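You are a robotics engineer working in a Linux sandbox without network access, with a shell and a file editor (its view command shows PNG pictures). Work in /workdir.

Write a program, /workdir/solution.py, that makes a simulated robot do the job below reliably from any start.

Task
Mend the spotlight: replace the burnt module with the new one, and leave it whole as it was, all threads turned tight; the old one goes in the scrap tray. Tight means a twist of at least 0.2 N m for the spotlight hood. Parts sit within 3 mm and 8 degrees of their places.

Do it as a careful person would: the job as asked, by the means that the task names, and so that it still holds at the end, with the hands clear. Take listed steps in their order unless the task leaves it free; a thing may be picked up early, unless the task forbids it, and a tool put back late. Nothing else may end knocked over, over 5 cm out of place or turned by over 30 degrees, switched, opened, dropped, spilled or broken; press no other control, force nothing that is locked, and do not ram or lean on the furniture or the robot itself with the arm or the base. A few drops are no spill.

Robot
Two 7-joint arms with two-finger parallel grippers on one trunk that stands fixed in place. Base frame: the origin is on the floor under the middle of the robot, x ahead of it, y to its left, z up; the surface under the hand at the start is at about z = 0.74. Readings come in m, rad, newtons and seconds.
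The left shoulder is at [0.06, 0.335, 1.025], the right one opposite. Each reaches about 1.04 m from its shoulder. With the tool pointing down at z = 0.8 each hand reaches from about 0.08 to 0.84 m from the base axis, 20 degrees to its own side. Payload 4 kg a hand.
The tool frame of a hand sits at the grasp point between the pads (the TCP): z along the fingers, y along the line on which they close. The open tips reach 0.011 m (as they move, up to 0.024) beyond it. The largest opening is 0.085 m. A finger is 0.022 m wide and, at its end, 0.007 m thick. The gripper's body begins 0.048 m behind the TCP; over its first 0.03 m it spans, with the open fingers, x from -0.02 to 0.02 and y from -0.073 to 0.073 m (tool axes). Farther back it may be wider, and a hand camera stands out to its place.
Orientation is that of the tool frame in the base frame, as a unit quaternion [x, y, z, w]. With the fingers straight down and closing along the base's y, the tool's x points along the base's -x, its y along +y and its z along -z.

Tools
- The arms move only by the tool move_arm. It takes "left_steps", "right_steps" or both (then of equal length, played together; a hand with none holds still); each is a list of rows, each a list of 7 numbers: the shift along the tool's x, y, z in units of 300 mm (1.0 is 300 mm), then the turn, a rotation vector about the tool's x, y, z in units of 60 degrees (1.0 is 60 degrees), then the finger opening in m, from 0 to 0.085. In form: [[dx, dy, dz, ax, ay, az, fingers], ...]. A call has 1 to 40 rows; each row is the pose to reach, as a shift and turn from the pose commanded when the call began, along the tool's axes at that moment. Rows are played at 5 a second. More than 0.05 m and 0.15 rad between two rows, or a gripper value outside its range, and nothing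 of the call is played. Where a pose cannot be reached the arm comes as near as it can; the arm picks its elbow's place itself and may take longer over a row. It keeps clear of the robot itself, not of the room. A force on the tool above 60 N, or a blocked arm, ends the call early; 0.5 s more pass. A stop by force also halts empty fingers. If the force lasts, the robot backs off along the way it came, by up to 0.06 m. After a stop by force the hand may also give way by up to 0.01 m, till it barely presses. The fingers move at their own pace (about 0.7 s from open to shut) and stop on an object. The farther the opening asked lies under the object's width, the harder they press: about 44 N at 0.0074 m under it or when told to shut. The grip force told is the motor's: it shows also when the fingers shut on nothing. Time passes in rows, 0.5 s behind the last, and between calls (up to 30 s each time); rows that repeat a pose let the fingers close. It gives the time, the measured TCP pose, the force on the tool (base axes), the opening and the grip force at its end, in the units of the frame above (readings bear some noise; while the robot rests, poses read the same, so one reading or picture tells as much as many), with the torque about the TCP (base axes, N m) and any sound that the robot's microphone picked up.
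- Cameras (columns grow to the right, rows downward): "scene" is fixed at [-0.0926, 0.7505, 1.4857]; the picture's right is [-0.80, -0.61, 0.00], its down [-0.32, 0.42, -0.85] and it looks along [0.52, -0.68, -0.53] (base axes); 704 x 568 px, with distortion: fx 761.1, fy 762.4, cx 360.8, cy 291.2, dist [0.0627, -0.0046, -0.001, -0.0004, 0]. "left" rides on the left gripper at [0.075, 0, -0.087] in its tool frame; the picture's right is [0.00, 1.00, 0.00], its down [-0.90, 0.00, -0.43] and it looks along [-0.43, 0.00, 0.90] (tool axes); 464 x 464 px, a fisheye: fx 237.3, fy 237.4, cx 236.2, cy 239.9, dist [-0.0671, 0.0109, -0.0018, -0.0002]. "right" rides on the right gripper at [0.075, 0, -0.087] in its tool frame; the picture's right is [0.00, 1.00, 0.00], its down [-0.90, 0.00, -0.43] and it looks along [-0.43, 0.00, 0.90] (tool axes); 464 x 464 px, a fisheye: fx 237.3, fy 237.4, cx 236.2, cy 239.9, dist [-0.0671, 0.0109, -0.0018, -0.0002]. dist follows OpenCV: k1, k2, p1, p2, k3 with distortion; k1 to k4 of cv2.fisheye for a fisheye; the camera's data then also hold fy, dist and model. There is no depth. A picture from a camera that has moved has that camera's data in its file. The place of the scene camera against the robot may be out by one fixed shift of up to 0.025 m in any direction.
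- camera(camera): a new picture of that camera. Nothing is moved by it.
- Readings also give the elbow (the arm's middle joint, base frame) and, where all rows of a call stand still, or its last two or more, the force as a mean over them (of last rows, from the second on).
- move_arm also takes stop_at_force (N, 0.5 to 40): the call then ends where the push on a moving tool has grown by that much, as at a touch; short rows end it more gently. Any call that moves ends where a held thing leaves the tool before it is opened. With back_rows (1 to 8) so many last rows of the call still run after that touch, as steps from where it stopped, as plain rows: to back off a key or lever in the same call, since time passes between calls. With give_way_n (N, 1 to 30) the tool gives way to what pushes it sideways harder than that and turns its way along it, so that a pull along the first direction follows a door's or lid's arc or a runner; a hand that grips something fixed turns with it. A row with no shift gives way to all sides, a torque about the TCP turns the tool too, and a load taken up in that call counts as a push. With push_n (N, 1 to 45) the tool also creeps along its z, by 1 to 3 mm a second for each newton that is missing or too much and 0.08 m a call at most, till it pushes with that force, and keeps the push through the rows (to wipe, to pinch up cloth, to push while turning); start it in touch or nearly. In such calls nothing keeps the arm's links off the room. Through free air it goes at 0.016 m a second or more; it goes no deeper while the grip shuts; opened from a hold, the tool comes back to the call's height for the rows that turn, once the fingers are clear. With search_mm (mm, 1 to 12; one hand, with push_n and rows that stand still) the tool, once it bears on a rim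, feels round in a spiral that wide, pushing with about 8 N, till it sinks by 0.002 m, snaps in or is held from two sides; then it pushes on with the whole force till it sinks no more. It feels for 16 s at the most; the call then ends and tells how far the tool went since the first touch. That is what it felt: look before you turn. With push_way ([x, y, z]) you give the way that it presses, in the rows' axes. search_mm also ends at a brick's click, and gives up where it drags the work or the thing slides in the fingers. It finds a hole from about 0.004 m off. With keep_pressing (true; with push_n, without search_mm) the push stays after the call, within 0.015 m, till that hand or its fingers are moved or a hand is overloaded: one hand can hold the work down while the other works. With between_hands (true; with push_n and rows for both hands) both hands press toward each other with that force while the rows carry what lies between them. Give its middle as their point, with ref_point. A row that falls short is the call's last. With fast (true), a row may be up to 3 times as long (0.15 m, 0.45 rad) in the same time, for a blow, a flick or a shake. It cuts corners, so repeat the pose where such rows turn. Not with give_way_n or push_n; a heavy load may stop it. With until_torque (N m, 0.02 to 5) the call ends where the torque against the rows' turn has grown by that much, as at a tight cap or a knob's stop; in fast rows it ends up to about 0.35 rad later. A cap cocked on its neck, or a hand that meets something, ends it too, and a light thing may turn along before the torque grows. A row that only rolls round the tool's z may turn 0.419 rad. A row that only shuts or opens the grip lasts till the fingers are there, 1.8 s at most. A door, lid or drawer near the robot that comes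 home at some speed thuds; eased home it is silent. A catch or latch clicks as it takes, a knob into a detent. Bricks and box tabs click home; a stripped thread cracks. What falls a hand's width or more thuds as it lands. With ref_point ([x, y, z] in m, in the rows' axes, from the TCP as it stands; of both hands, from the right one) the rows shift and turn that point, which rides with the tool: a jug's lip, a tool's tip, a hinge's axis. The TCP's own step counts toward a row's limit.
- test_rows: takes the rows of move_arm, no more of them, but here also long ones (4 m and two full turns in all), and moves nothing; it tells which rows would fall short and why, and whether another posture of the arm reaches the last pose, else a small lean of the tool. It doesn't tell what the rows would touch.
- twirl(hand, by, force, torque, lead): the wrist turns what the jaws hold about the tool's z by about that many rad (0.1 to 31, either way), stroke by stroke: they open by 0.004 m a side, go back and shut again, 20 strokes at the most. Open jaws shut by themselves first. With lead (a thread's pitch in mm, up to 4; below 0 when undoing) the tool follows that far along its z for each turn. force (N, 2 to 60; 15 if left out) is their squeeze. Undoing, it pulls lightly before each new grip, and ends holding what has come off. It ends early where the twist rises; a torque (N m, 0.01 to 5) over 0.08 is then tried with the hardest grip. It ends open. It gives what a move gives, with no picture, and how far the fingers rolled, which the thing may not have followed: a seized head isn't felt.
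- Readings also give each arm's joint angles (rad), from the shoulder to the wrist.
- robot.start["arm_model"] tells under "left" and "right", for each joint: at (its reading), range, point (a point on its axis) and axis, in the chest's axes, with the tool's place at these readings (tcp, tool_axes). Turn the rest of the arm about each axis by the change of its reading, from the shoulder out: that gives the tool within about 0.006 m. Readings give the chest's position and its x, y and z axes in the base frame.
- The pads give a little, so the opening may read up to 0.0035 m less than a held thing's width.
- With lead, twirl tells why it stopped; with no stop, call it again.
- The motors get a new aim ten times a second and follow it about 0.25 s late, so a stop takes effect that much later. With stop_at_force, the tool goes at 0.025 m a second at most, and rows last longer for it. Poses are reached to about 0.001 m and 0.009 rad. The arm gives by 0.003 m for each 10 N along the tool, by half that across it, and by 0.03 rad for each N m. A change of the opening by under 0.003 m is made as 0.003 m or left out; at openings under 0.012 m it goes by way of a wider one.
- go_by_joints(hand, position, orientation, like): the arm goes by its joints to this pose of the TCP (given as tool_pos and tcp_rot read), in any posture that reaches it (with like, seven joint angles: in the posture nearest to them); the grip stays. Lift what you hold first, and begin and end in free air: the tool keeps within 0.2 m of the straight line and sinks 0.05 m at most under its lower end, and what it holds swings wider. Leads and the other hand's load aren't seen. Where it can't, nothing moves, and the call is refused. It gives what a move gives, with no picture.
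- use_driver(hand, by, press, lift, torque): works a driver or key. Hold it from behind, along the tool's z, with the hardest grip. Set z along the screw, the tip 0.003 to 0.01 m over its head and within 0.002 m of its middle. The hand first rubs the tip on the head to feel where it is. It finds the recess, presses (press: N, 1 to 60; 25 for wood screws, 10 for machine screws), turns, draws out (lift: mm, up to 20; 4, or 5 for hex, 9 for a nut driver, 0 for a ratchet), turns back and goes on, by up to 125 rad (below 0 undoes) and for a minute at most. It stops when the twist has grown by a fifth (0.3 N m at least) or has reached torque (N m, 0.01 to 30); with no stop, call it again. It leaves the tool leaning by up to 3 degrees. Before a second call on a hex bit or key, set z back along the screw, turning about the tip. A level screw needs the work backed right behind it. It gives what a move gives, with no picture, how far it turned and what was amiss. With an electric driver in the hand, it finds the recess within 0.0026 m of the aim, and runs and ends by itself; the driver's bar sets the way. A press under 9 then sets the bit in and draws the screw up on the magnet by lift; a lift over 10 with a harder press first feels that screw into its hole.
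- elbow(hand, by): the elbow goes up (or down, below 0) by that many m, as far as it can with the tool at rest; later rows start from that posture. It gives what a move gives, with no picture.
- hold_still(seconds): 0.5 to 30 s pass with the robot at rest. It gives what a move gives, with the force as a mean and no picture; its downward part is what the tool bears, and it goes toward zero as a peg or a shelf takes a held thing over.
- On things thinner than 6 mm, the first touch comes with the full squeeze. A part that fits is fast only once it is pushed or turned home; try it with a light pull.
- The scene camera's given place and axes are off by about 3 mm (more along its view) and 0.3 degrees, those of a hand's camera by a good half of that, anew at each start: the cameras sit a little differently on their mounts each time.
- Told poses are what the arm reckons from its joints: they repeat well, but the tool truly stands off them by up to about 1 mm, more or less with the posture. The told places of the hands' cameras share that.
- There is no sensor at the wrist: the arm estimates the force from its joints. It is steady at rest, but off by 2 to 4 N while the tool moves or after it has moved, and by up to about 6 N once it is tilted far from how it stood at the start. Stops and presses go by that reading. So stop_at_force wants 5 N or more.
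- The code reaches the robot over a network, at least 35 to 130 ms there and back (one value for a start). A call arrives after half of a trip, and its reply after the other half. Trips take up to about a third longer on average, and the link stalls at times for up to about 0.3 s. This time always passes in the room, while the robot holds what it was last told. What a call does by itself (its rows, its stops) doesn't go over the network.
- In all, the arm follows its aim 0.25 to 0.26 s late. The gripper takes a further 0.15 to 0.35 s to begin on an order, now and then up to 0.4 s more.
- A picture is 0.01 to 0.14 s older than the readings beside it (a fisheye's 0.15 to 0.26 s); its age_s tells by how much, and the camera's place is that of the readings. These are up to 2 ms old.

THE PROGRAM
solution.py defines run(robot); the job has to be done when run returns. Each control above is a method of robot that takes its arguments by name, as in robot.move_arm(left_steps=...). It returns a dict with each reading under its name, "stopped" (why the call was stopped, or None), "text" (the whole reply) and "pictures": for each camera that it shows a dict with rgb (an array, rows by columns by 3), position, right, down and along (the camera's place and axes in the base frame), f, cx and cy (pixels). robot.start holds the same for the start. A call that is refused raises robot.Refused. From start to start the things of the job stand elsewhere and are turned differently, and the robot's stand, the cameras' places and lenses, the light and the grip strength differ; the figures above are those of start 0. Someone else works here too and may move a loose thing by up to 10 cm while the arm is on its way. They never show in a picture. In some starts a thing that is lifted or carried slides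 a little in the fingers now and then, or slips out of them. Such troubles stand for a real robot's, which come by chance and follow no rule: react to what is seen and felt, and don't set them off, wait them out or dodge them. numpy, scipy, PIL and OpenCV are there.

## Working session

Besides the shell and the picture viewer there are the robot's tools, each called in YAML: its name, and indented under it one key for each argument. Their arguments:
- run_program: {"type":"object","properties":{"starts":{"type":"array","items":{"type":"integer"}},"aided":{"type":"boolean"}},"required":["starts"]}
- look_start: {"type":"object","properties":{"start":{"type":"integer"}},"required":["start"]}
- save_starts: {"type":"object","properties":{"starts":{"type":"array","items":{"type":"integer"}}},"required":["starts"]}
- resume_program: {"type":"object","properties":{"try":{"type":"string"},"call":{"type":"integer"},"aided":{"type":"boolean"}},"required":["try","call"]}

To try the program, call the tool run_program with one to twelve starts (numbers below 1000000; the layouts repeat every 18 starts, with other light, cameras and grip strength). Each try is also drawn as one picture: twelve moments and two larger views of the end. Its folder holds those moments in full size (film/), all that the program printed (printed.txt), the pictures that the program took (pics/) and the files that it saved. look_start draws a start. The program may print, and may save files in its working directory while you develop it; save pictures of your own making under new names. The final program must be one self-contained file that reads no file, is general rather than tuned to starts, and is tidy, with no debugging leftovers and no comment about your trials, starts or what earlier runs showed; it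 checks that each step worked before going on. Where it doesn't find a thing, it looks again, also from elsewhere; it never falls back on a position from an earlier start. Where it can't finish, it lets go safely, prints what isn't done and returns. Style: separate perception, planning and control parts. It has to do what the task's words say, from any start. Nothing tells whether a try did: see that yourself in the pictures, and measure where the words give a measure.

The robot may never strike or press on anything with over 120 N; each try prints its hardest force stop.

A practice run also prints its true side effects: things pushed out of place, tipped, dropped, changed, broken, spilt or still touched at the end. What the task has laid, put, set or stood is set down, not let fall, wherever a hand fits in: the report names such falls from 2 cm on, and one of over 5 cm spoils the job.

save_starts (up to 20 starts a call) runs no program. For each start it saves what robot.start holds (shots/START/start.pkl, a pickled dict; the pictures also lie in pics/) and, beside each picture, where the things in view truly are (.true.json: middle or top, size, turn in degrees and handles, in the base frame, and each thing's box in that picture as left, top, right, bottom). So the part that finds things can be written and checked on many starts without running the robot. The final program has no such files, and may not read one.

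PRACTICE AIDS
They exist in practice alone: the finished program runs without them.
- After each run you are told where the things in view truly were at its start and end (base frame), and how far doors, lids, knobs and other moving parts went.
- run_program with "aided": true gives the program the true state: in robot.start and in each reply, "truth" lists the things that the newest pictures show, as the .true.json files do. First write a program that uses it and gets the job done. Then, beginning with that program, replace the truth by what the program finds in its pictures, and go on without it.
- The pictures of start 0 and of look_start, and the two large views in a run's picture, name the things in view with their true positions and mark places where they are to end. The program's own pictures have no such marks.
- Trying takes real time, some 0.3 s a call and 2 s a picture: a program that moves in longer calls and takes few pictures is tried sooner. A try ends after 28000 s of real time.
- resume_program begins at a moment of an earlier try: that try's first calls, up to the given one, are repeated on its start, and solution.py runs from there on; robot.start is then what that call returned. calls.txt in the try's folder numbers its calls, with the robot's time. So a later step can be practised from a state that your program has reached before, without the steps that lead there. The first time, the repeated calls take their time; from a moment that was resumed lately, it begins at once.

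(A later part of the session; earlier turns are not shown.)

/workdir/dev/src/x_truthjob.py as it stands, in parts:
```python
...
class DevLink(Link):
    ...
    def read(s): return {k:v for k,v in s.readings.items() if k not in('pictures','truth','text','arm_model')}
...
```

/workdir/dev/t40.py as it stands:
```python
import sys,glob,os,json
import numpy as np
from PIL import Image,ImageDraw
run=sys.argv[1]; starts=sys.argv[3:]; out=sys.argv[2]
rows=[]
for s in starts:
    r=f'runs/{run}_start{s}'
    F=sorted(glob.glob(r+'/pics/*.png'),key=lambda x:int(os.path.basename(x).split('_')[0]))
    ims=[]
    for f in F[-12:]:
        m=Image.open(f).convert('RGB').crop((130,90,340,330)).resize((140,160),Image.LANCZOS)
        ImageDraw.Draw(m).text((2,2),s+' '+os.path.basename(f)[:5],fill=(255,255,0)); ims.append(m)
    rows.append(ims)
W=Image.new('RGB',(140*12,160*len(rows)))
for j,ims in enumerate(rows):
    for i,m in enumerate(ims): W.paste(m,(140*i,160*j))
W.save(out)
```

View /workdir/dev/a.png

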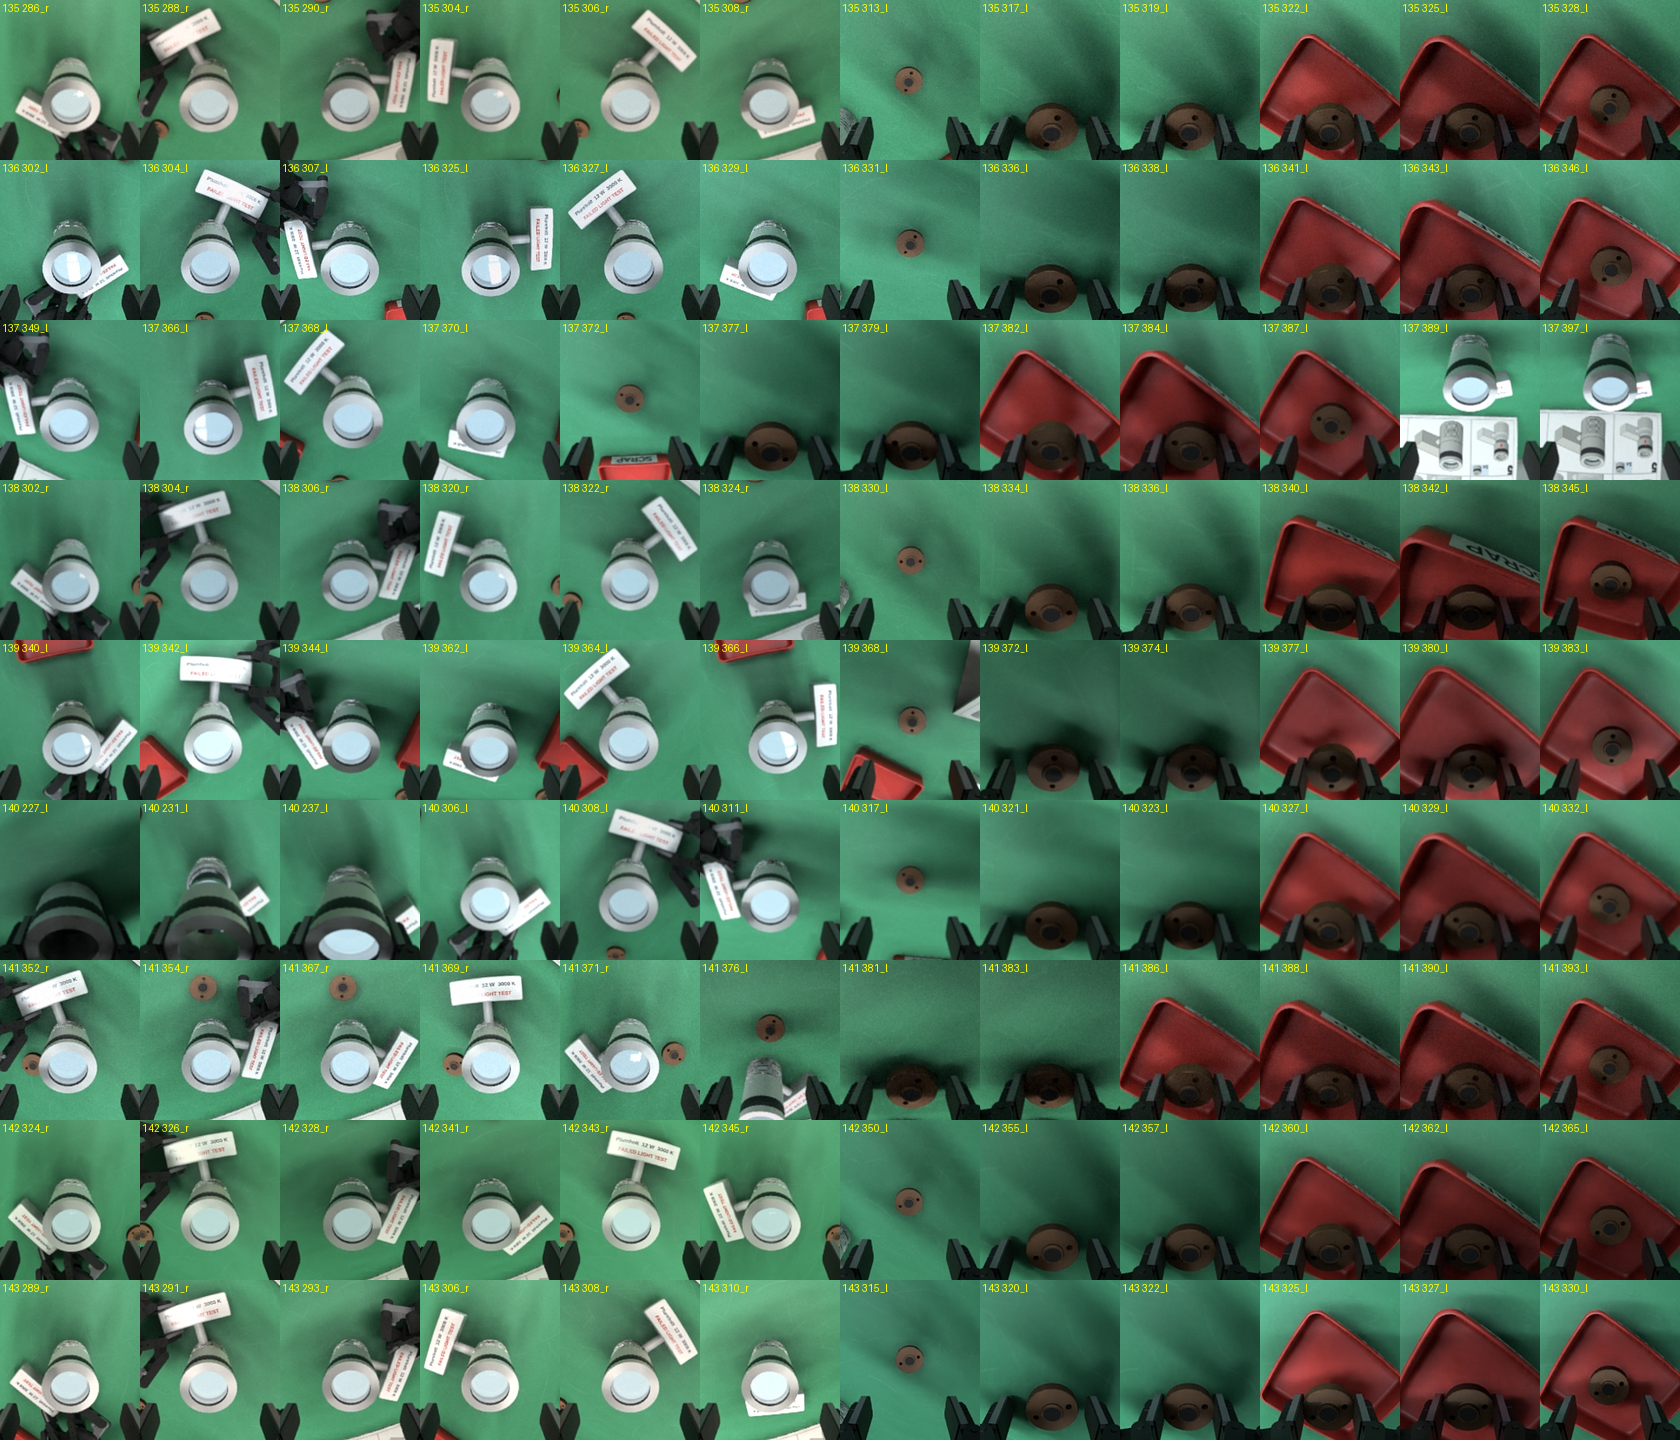

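run_program:
  starts: [144,145,146,147,148,149,150,151,152,153,154,155]

```text
start 144: the program ran to its end; ended at 1721 s after 894 calls; force stops 0; side effects: none; picture: runs/044_start144/film.png
truly, at the start (base frame, m): spotlight body middle [0.549, -0.03, 0.777], turned -18.0 degrees; module middle [0.564, -0.197, 0.747], turned 76.0 degrees; spotlight lens middle [0.538, -0.062, 0.844], turned -18.0 degrees; spotlight hood middle [0.538, -0.062, 0.827], turned -18.0 degrees; scrap tray top [0.547, 0.182, 0.744], turned -100.0 degrees; scrap tray middle [0.547, 0.182, 0.756], turned -100.0 degrees; leaflet middle [0.844, -0.079, 0.873], turned -93.0 degrees
truly, at the end (base frame, m): spotlight body middle [0.544, -0.029, 0.777], turned -18.0 degrees; spotlight lens middle [0.534, -0.06, 0.844], turned 18.0 degrees; spotlight hood middle [0.534, -0.06, 0.827], turned -67.0 degrees; burnt module middle [0.544, 0.18, 0.751], turned -3.0 degrees; scrap tray top [0.547, 0.182, 0.744], turned -100.0 degrees; scrap tray middle [0.547, 0.182, 0.756], turned -100.0 degrees
Interrupted: the hood slipped in the fingers.
Interrupted: the reflector is no longer under the lens.
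Interrupted: no longer in the lamp: reflector, lens.
Interrupted: the reflector slipped in the fingers.
Interrupted: the reflector slipped in the fingers.
The spotlight is mended, and the burnt module is in the scrap tray.

start 145: the program ran to its end; ended at 704 s after 351 calls; force stops 0; side effects: none; picture: runs/044_start145/film.png
truly, at the start (base frame, m): spotlight body middle [0.584, 0.047, 0.777], turned -39.0 degrees; module middle [0.541, -0.113, 0.747], turned -22.0 degrees; spotlight lens middle [0.563, 0.021, 0.844], turned -39.0 degrees; spotlight hood middle [0.563, 0.021, 0.827], turned -39.0 degrees; scrap tray top [0.582, 0.285, 0.744], turned -52.0 degrees; scrap tray middle [0.582, 0.285, 0.756], turned -52.0 degrees
truly, at the end (base frame, m): spotlight body middle [0.58, 0.05, 0.777], turned -35.0 degrees; burnt module middle [0.579, 0.282, 0.751], turned 1.0 degrees; scrap tray top [0.582, 0.285, 0.744], turned -52.0 degrees; scrap tray middle [0.582, 0.285, 0.756], turned -52.0 degrees; yellow lamp middle [0.44, -0.82, 0.792], turned -90.0 degrees; red lamp middle [0.516, -0.82, 0.792], turned -90.0 degrees
Interrupted: the hood slipped in the fingers.
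The spotlight is mended, and the burnt module is in the scrap tray.

start 146: the program ran to its end; ended at 598 s after 283 calls; force stops 0; side effects: none; picture: runs/044_start146/film.png
truly, at the start (base frame, m): spotlight body middle [0.676, -0.018, 0.777], turned -46.0 degrees; module middle [0.624, -0.186, 0.747], turned -141.0 degrees; spotlight lens middle [0.652, -0.041, 0.844], turned -46.0 degrees; spotlight hood middle [0.652, -0.041, 0.827], turned -46.0 degrees; scrap tray top [0.859, 0.256, 0.744], turned -125.0 degrees
truly, at the end (base frame, m): spotlight body middle [0.675, -0.014, 0.777], turned -45.0 degrees; spotlight lens middle [0.652, -0.037, 0.844], turned -55.0 degrees; spotlight hood middle [0.651, -0.038, 0.827], turned 76.0 degrees; burnt module middle [0.855, 0.258, 0.751], turned -78.0 degrees; scrap tray top [0.859, 0.256, 0.744], turned -125.0 degrees
The spotlight is mended, and the burnt module is in the scrap tray.

start 147: the program ran to its end; ended at 709 s after 302 calls; force stops 0; side effects: none; picture: runs/044_start147/film.png
truly, at the start (base frame, m): spotlight body middle [0.621, -0.199, 0.777], turned -39.0 degrees; module middle [0.65, -0.066, 0.747], turned -91.0 degrees; spotlight lens middle [0.6, -0.225, 0.844], turned -39.0 degrees; spotlight hood middle [0.6, -0.225, 0.827], turned -39.0 degrees; scrap tray top [0.601, 0.232, 0.744], turned -110.0 degrees; scrap tray middle [0.601, 0.232, 0.756], turned -110.0 degrees
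truly, at the end (base frame, m): spotlight body middle [0.62, -0.197, 0.777], turned -39.0 degrees; spotlight lens middle [0.598, -0.221, 0.844], turned 121.0 degrees; spotlight hood middle [0.599, -0.223, 0.827], turned 150.0 degrees; burnt module middle [0.603, 0.229, 0.751], turned -43.0 degrees; scrap tray top [0.601, 0.232, 0.744], turned -110.0 degrees; scrap tray middle [0.601, 0.232, 0.756], turned -110.0 degrees
The spotlight is mended, and the burnt module is in the scrap tray.

start 148: the program ran to its end; ended at 776 s after 384 calls; force stops 0; side effects: none; picture: runs/044_start148/film.png
truly, at the start (base frame, m): spotlight body middle [0.711, -0.113, 0.777], turned -78.0 degrees; module middle [0.45, -0.104, 0.747], turned -32.0 degrees; spotlight lens middle [0.678, -0.12, 0.844], turned -78.0 degrees; spotlight hood middle [0.678, -0.12, 0.827], turned -78.0 degrees; scrap tray top [0.692, 0.117, 0.744], turned 105.0 degrees; scrap tray middle [0.692, 0.117, 0.756], turned 105.0 degrees
truly, at the end (base frame, m): spotlight body middle [0.71, -0.112, 0.777], turned -76.0 degrees; spotlight lens middle [0.679, -0.118, 0.844], turned -85.0 degrees; spotlight hood middle [0.678, -0.12, 0.827], turned 125.0 degrees; burnt module middle [0.684, 0.119, 0.751], turned -122.0 degrees; scrap tray top [0.692, 0.117, 0.744], turned 105.0 degrees; yellow lamp middle [0.44, -0.82, 0.792], turned -90.0 degrees; red lamp middle [0.516, -0.82, 0.792], turned -90.0 degrees
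Interrupted: the lens and reflector slipped in the fingers.
The spotlight is mended, and the burnt module is in the scrap tray.

start 149: the program ran to its end; ended at 603 s after 287 calls; force stops 0; side effects: none; picture: runs/044_start149/film.png
truly, at the start (base frame, m): spotlight body middle [0.541, -0.038, 0.777], turned -76.0 degrees; module middle [0.695, -0.174, 0.747], turned -179.0 degrees; spotlight lens middle [0.508, -0.046, 0.844], turned -76.0 degrees; spotlight hood middle [0.508, -0.046, 0.827], turned -76.0 degrees; scrap tray top [0.614, 0.273, 0.744], turned -125.0 degrees; scrap tray middle [0.614, 0.273, 0.756], turned -125.0 degrees
truly, at the end (base frame, m): spotlight body middle [0.54, -0.035, 0.777], turned -76.0 degrees; spotlight lens middle [0.508, -0.044, 0.844], turned -82.0 degrees; spotlight hood middle [0.507, -0.043, 0.827], turned -79.0 degrees; burnt module middle [0.611, 0.265, 0.751], turned -97.0 degrees; scrap tray top [0.614, 0.273, 0.744], turned -125.0 degrees; scrap tray middle [0.614, 0.273, 0.756], turned -125.0 degrees
The spotlight is mended, and the burnt module is in the scrap tray.

start 150: the program ran to its end; ended at 689 s after 345 calls; force stops 0; side effects: none; picture: runs/044_start150/film.png
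truly, at the start (base frame, m): spotlight body middle [0.676, -0.115, 0.777], turned -109.0 degrees; module middle [0.555, -0.059, 0.747], turned 98.0 degrees; spotlight lens middle [0.644, -0.104, 0.844], turned -109.0 degrees; spotlight hood middle [0.644, -0.104, 0.827], turned -109.0 degrees; scrap tray top [0.622, 0.197, 0.744], turned -56.0 degrees; scrap tray middle [0.622, 0.197, 0.756], turned -56.0 degrees
truly, at the end (base frame, m): spotlight body middle [0.672, -0.112, 0.777], turned -105.0 degrees; spotlight lens middle [0.64, -0.104, 0.844], turned -87.0 degrees; spotlight hood middle [0.639, -0.104, 0.827], turned -7.0 degrees; burnt module middle [0.617, 0.192, 0.751], turned -92.0 degrees; scrap tray top [0.622, 0.197, 0.744], turned -56.0 degrees; scrap tray middle [0.622, 0.197, 0.756], turned -56.0 degrees
The spotlight is mended, and the burnt module is in the scrap tray.

start 151: the program ran to its end; ended at 618 s after 290 calls; force stops 0; side effects: none; picture: runs/044_start151/film.png
truly, at the start (base frame, m): spotlight body middle [0.544, -0.004, 0.777], turned -126.0 degrees; module middle [0.562, -0.161, 0.747], turned 108.0 degrees; spotlight lens middle [0.517, 0.016, 0.844], turned -126.0 degrees; spotlight hood middle [0.517, 0.016, 0.827], turned -126.0 degrees; scrap tray top [0.553, 0.268, 0.744], turned -54.0 degrees; scrap tray middle [0.553, 0.268, 0.756], turned -54.0 degrees; leaflet middle [0.831, -0.049, 0.873], turned -87.0 degrees
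truly, at the end (base frame, m): spotlight body middle [0.543, -0.012, 0.777], turned -135.0 degrees; spotlight lens middle [0.52, 0.011, 0.844], turned -145.0 degrees; spotlight hood middle [0.519, 0.012, 0.827], turned -145.0 degrees; burnt module middle [0.552, 0.262, 0.751], turned 119.0 degrees; scrap tray top [0.553, 0.268, 0.744], turned -54.0 degrees; scrap tray middle [0.553, 0.268, 0.756], turned -54.0 degrees; red lamp middle [0.466, -0.82, 0.792], turned -90.0 degrees
The spotlight is mended, and the burnt module is in the scrap tray.

start 152: the program ran to its end; ended at 617 s after 302 calls; force stops 0; side effects: none; picture: runs/044_start152/film.png
truly, at the start (base frame, m): spotlight body middle [0.576, -0.019, 0.777], turned -161.0 degrees; module middle [0.742, 0.043, 0.747], turned 110.0 degrees; spotlight lens middle [0.565, 0.013, 0.844], turned -161.0 degrees; spotlight hood middle [0.565, 0.013, 0.827], turned -161.0 degrees; scrap tray top [0.663, 0.264, 0.744], turned -64.0 degrees; scrap tray middle [0.663, 0.264, 0.756], turned -64.0 degrees
truly, at the end (base frame, m): spotlight body middle [0.576, -0.02, 0.777], turned -161.0 degrees; spotlight lens middle [0.567, 0.011, 0.844], turned 46.0 degrees; spotlight hood middle [0.566, 0.011, 0.827], turned -125.0 degrees; burnt module middle [0.658, 0.26, 0.751], turned -125.0 degrees; scrap tray top [0.663, 0.264, 0.744], turned -64.0 degrees; yellow lamp middle [0.44, -0.77, 0.792], turned -90.0 degrees; red lamp middle [0.516, -0.77, 0.792], turned -90.0 degrees; scrap tray middle [0.663, 0.264, 0.756], turned -64.0 degrees; long divider middle [0.307, -0.85, 0.773], turned -90.0 degrees
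The spotlight is mended, and the burnt module is in the scrap tray.

start 153: the program ran to its end; ended at 621 s after 306 calls; force stops 0; side effects: none; picture: runs/044_start153/film.png
truly, at the start (base frame, m): spotlight body middle [0.682, -0.108, 0.777], turned -101.0 degrees; module middle [0.569, -0.371, 0.747], turned -38.0 degrees; spotlight lens middle [0.649, -0.102, 0.844], turned -101.0 degrees; spotlight hood middle [0.649, -0.102, 0.827], turned -101.0 degrees; scrap tray top [0.587, 0.169, 0.744], turned -85.0 degrees; scrap tray middle [0.587, 0.169, 0.756], turned -85.0 degrees
truly, at the end (base frame, m): spotlight body middle [0.68, -0.104, 0.777], turned -93.0 degrees; spotlight lens middle [0.648, -0.101, 0.844], turned -93.0 degrees; spotlight hood middle [0.647, -0.102, 0.827], turned 24.0 degrees; burnt module middle [0.586, 0.164, 0.751], turned -127.0 degrees; scrap tray top [0.587, 0.169, 0.744], turned -85.0 degrees; scrap tray middle [0.587, 0.169, 0.756], turned -85.0 degrees
The spotlight is mended, and the burnt module is in the scrap tray.

start 154: the program ran to its end; ended at 674 s after 316 calls; force stops 0; side effects: none; picture: runs/044_start154/film.png
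truly, at the start (base frame, m): spotlight body middle [0.682, 0.033, 0.777], turned -93.0 degrees; module middle [0.737, -0.116, 0.747], turned -115.0 degrees; spotlight lens middle [0.649, 0.034, 0.844], turned -93.0 degrees; spotlight hood middle [0.649, 0.034, 0.827], turned -93.0 degrees; scrap tray top [0.757, 0.233, 0.744], turned -60.0 degrees; scrap tray middle [0.757, 0.233, 0.756], turned -60.0 degrees
truly, at the end (base frame, m): spotlight body middle [0.683, 0.025, 0.777], turned -97.0 degrees; spotlight lens middle [0.651, 0.03, 0.844], turned -96.0 degrees; spotlight hood middle [0.65, 0.029, 0.827], turned 23.0 degrees; burnt module middle [0.748, 0.228, 0.751], turned -90.0 degrees; scrap tray top [0.757, 0.233, 0.744], turned -60.0 degrees; yellow lamp middle [0.54, -0.77, 0.792], turned -90.0 degrees
The spotlight is mended, and the burnt module is in the scrap tray.

start 155: the program ran to its end; ended at 1116 s after 539 calls; force stops 0; side effects: none; picture: runs/044_start155/film.png
truly, at the start (base frame, m): spotlight body middle [0.743, 0.112, 0.777], turned -69.0 degrees; module middle [0.682, -0.094, 0.747], turned -40.0 degrees; spotlight lens middle [0.711, 0.1, 0.844], turned -69.0 degrees; spotlight hood middle [0.711, 0.1, 0.827], turned -69.0 degrees; scrap tray top [0.669, 0.312, 0.744], turned -60.0 degrees; scrap tray middle [0.669, 0.312, 0.756], turned -60.0 degrees
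truly, at the end (base frame, m): spotlight body middle [0.743, 0.11, 0.777], turned -72.0 degrees; spotlight lens middle [0.713, 0.099, 0.844], turned -103.0 degrees; spotlight hood middle [0.711, 0.1, 0.827], turned 59.0 degrees; burnt module middle [0.669, 0.309, 0.751], turned -47.0 degrees; scrap tray top [0.67, 0.312, 0.744], turned -60.0 degrees; yellow lamp middle [0.54, -0.77, 0.792], turned -90.0 degrees; scrap tray middle [0.67, 0.312, 0.756], turned -60.0 degrees; long divider middle [0.407, -0.85, 0.773], turned -90.0 degrees
Interrupted: the new module lies where the left hand cannot take it.
Interrupted: the left hand did not get to [0.691 0.112 0.858].
The spotlight is mended, and the burnt module is in the scrap tray.
```

```bash
cd /workdir && cmp solution.py dev/old/solution_042.py && python3 dev/t40.py 044 dev/a.png 144 145 146 147 148 149 150 151 152 153 154 155
```

```text
(no output)
```

View /workdir/dev/a.png

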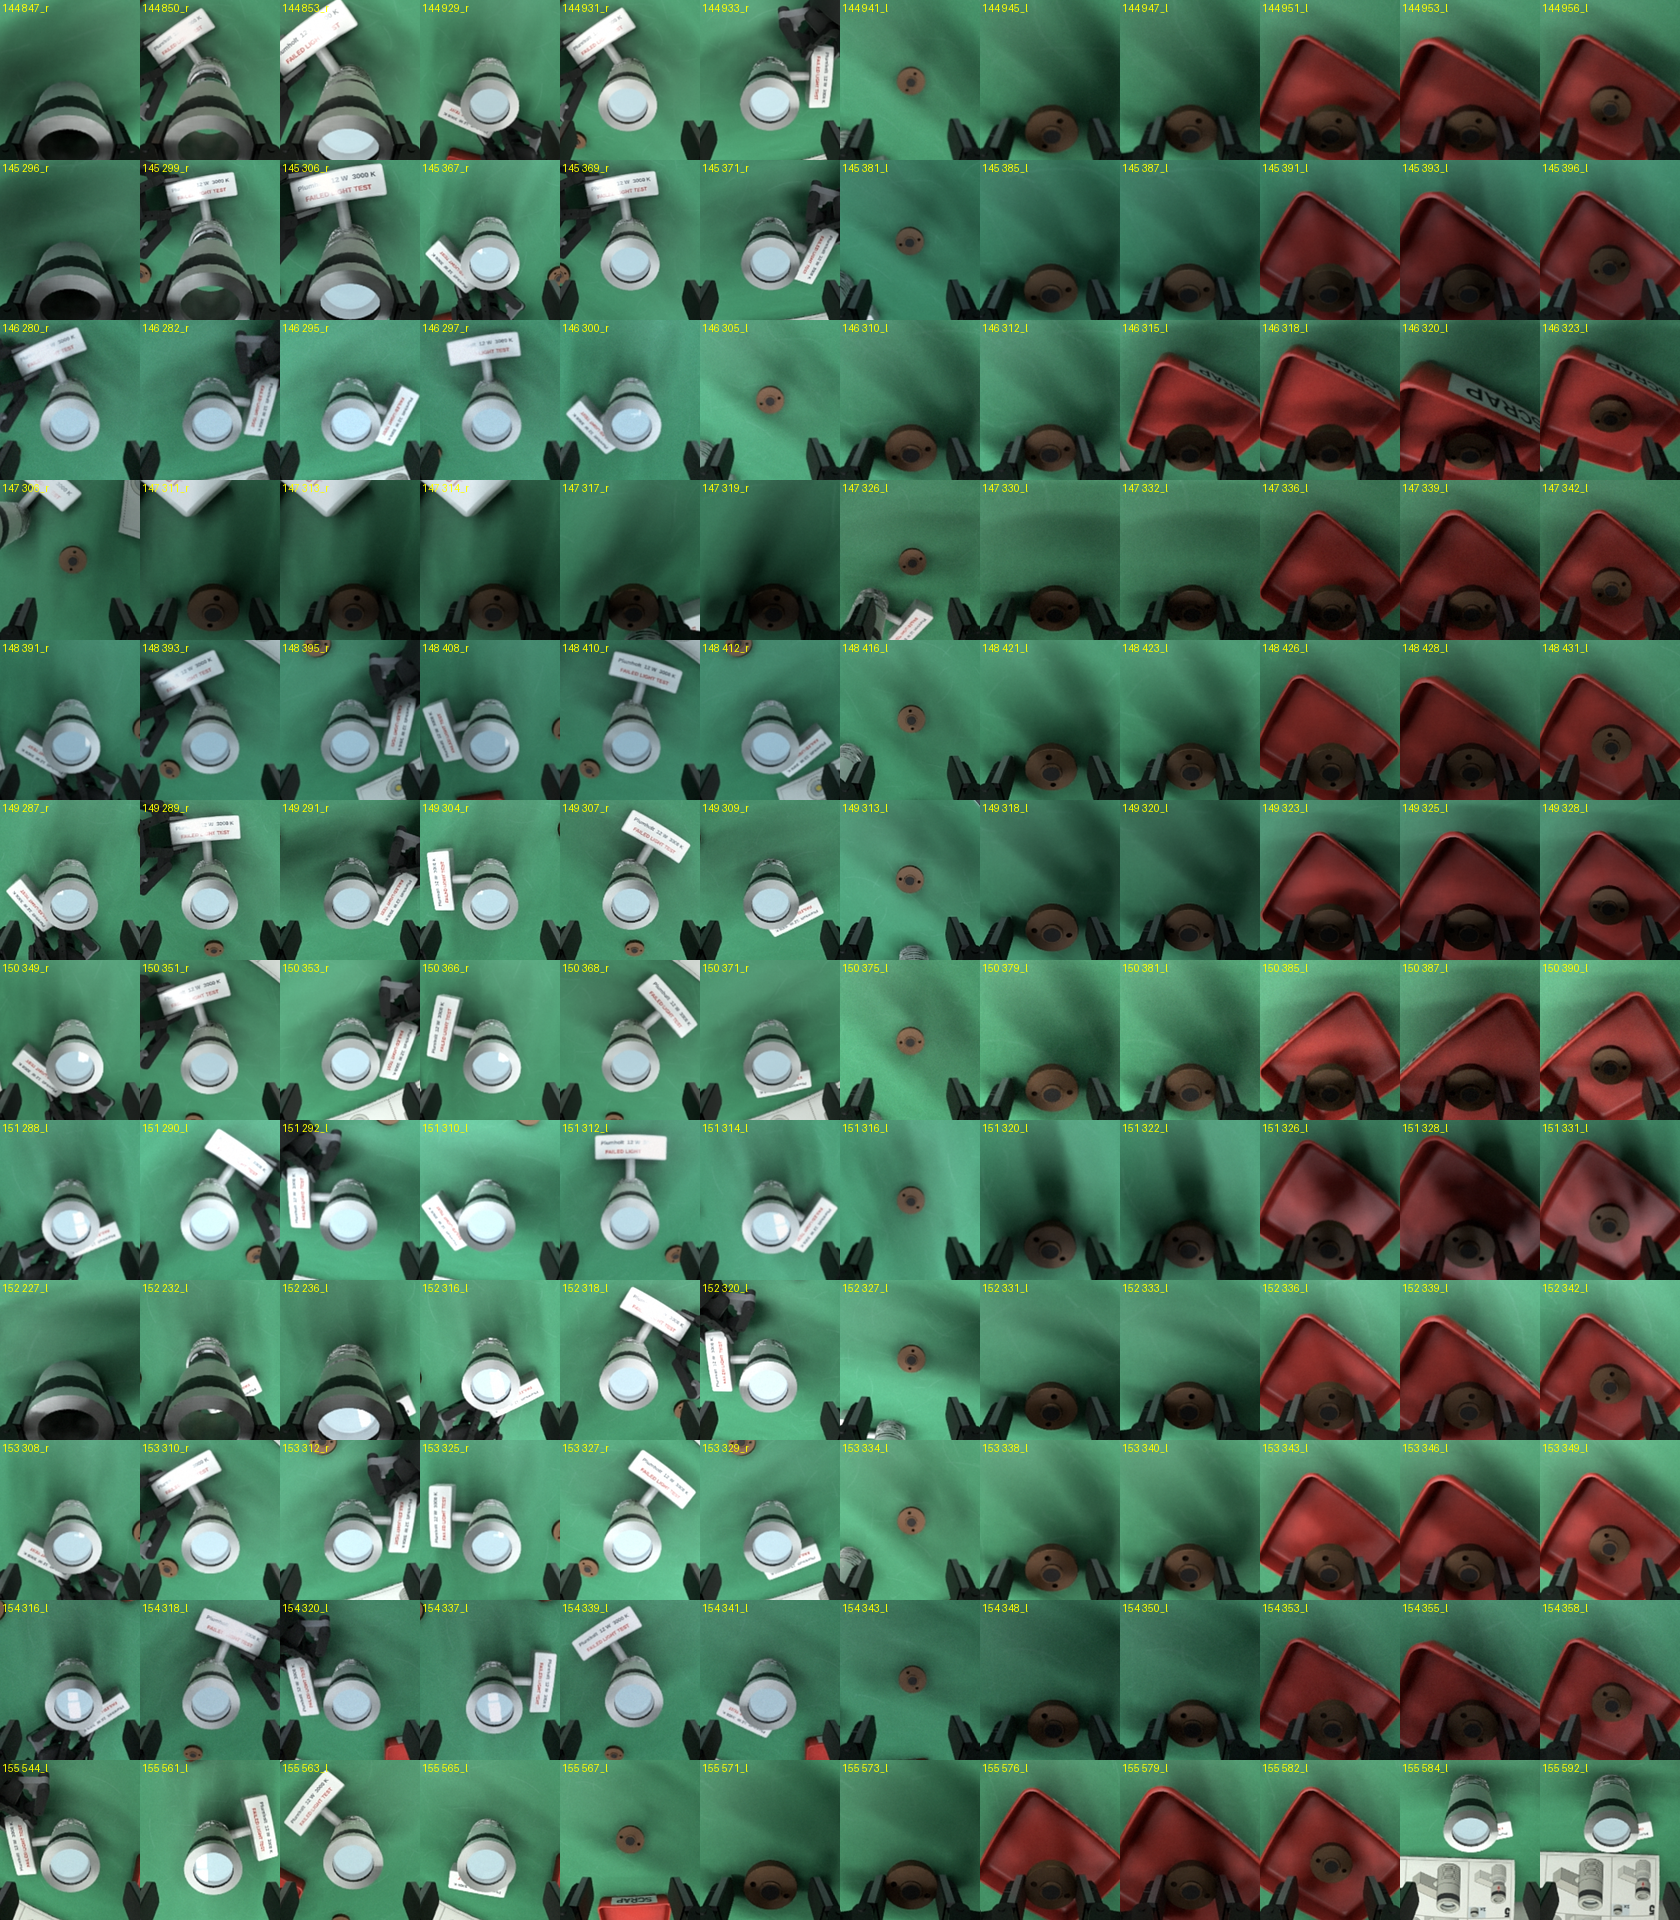

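View /workdir/runs/044_start145/film.png

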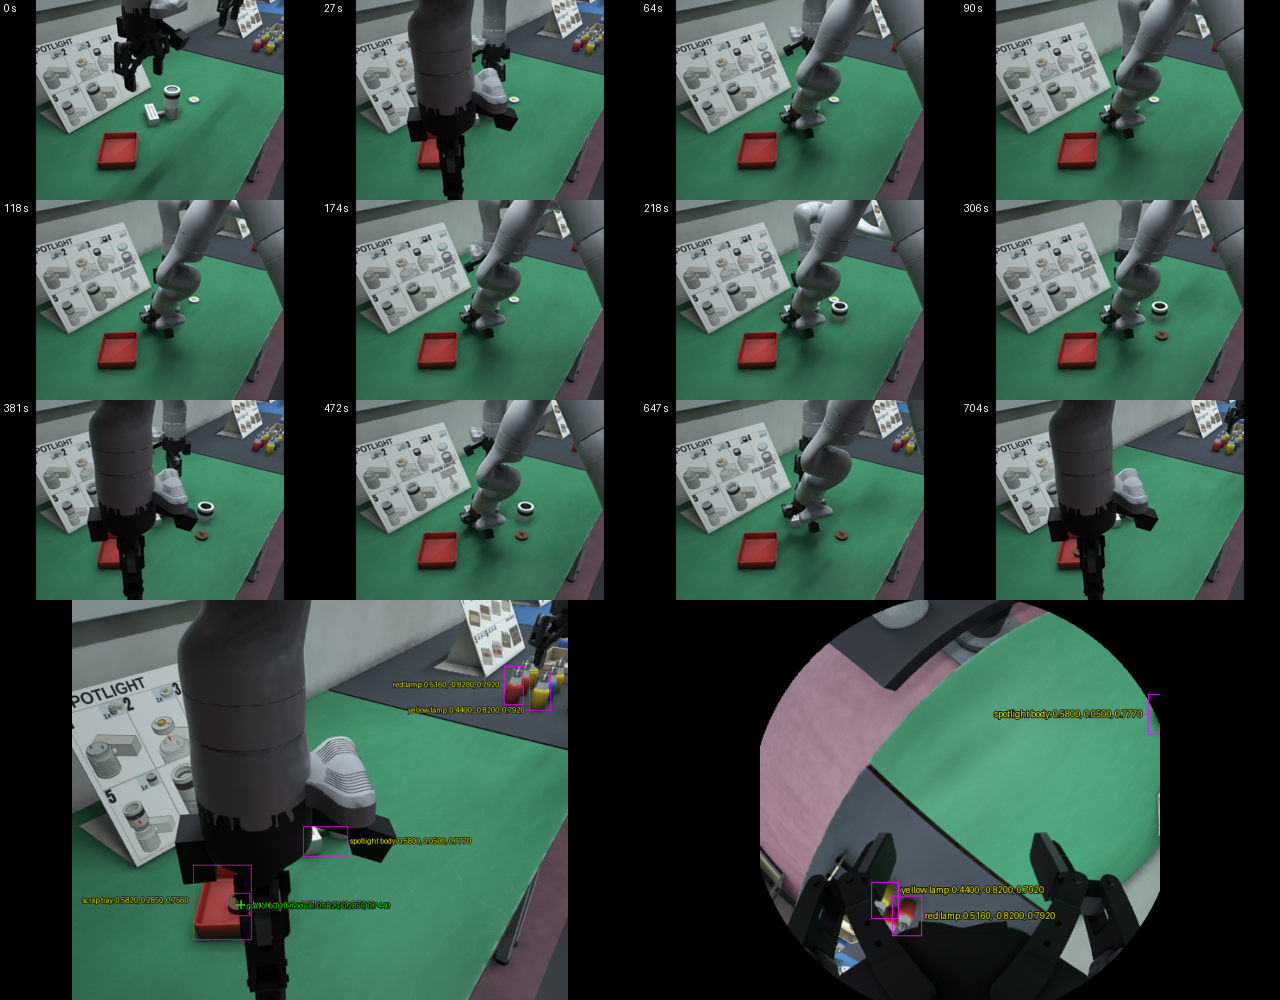

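```bash
cd /workdir && python3 - <<'EOF'
import glob,os,json
import numpy as np
from PIL import Image,ImageDraw
ims=[]
for s,lo,hi in ((144,-44,-12),(148,-39,-15)):
    F=sorted(glob.glob(f'runs/044_start{s}/pics/*.png'),key=lambda x:int(os.path.basename(x).split('_')[0]))
    for f in F[lo:hi]:
        m=Image.open(f).convert('RGB').crop((150,150,320,330))
        ImageDraw.Draw(m).text((2,2),f'{s} '+os.path.basename(f)[:5],fill=(255,255,0)); ims.append(m)
W=Image.new('RGB',(170*8,180*((len(ims)+7)//8)))
for i,m in enumerate(ims): W.paste(m,(170*(i%8),180*(i//8)))
W.save('dev/b.png')
EOF
python3 - <<'EOF'
import ast,re
s=open('/workdir/solution.py').read(); t=ast.parse(s)
names=set()
for n in ast.walk(t):
    if isinstance(n,(ast.FunctionDef,ast.ClassDef)): names.add(n.name)
for n in t.body:
    if isinstance(n,ast.Assign):
        names|={x.id for g in n.targets for x in ast.walk(g) if isinstance(x,ast.Name)}
    if isinstance(n,(ast.Import,ast.ImportFrom)): names|={a.asname or a.name for a in n.names}
print('unused:',[n for n in names if len(re.findall(r'\b'+n+r'\b',s))<2])
print([l.strip() for l in s.split('\n') if re.search(r'truth|open\(|pickle|print\(|imwrite|\.save|sleep|trial|debug',l)])
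EOF
```

```text
unused: ['run']
['time.sleep(PICTURE_AGE)', 'print(f"Interrupted: {trouble}.")', 'print("The spotlight is mended, and the burnt module is in the scrap tray.")', 'print("Not done: " + "; ".join(job.left_to_do()) + ".")']
```

View /workdir/dev/b.png

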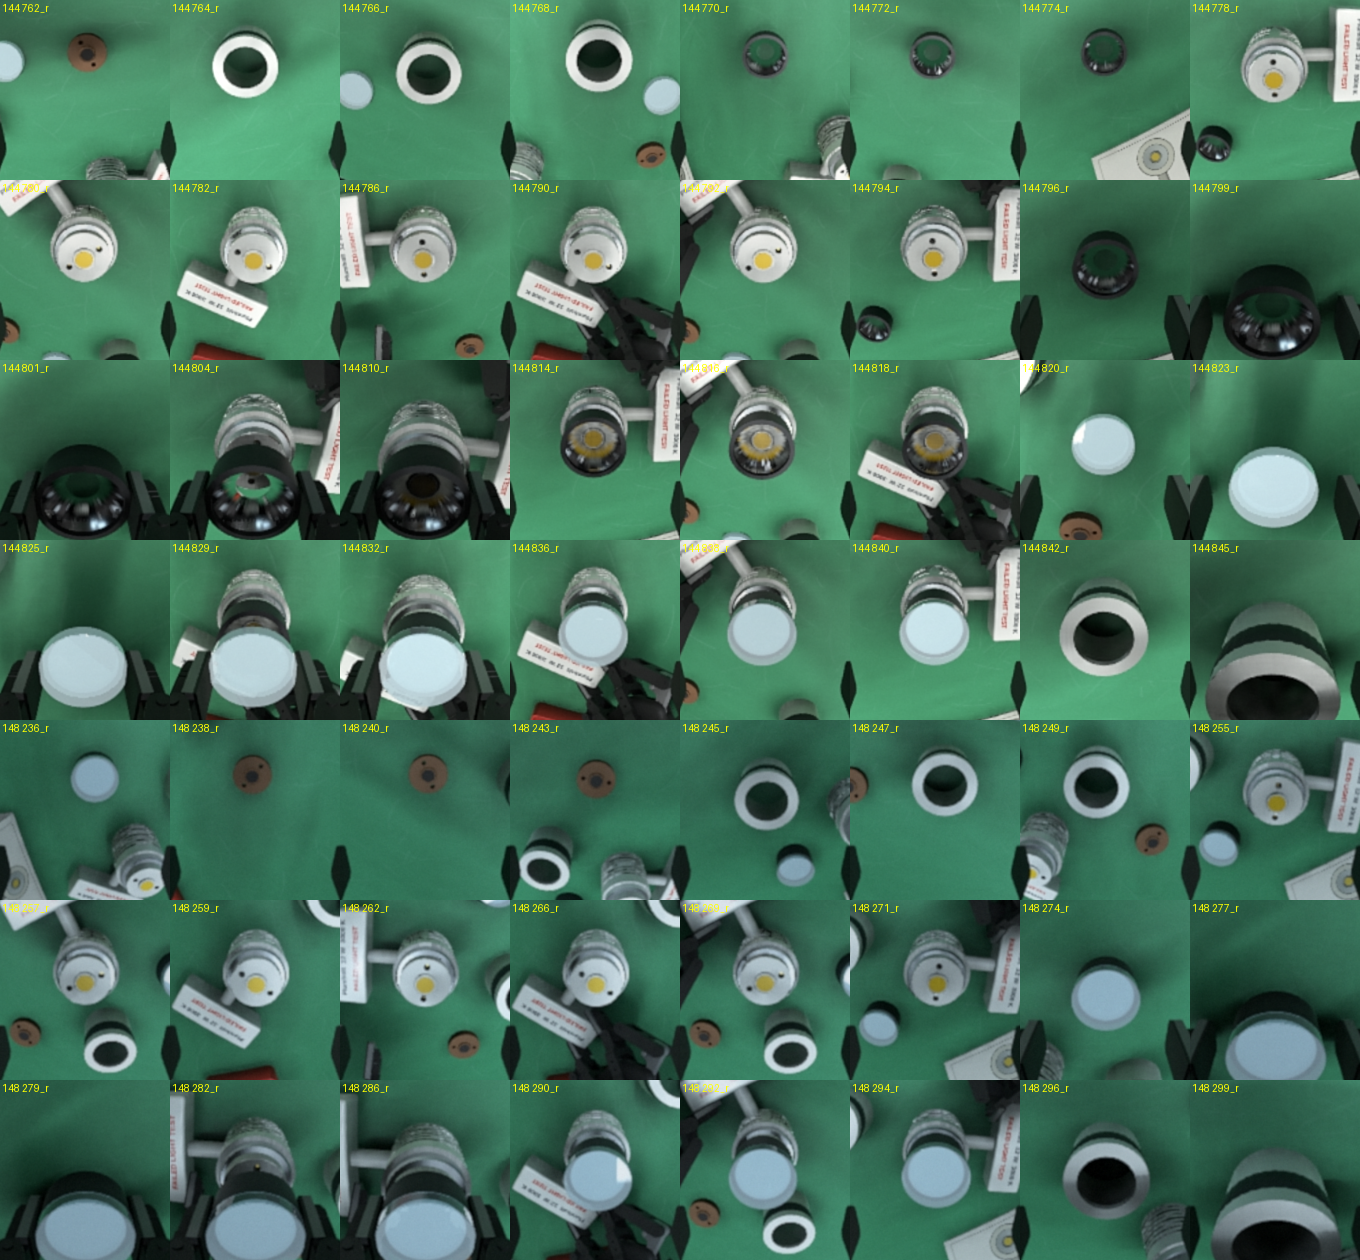

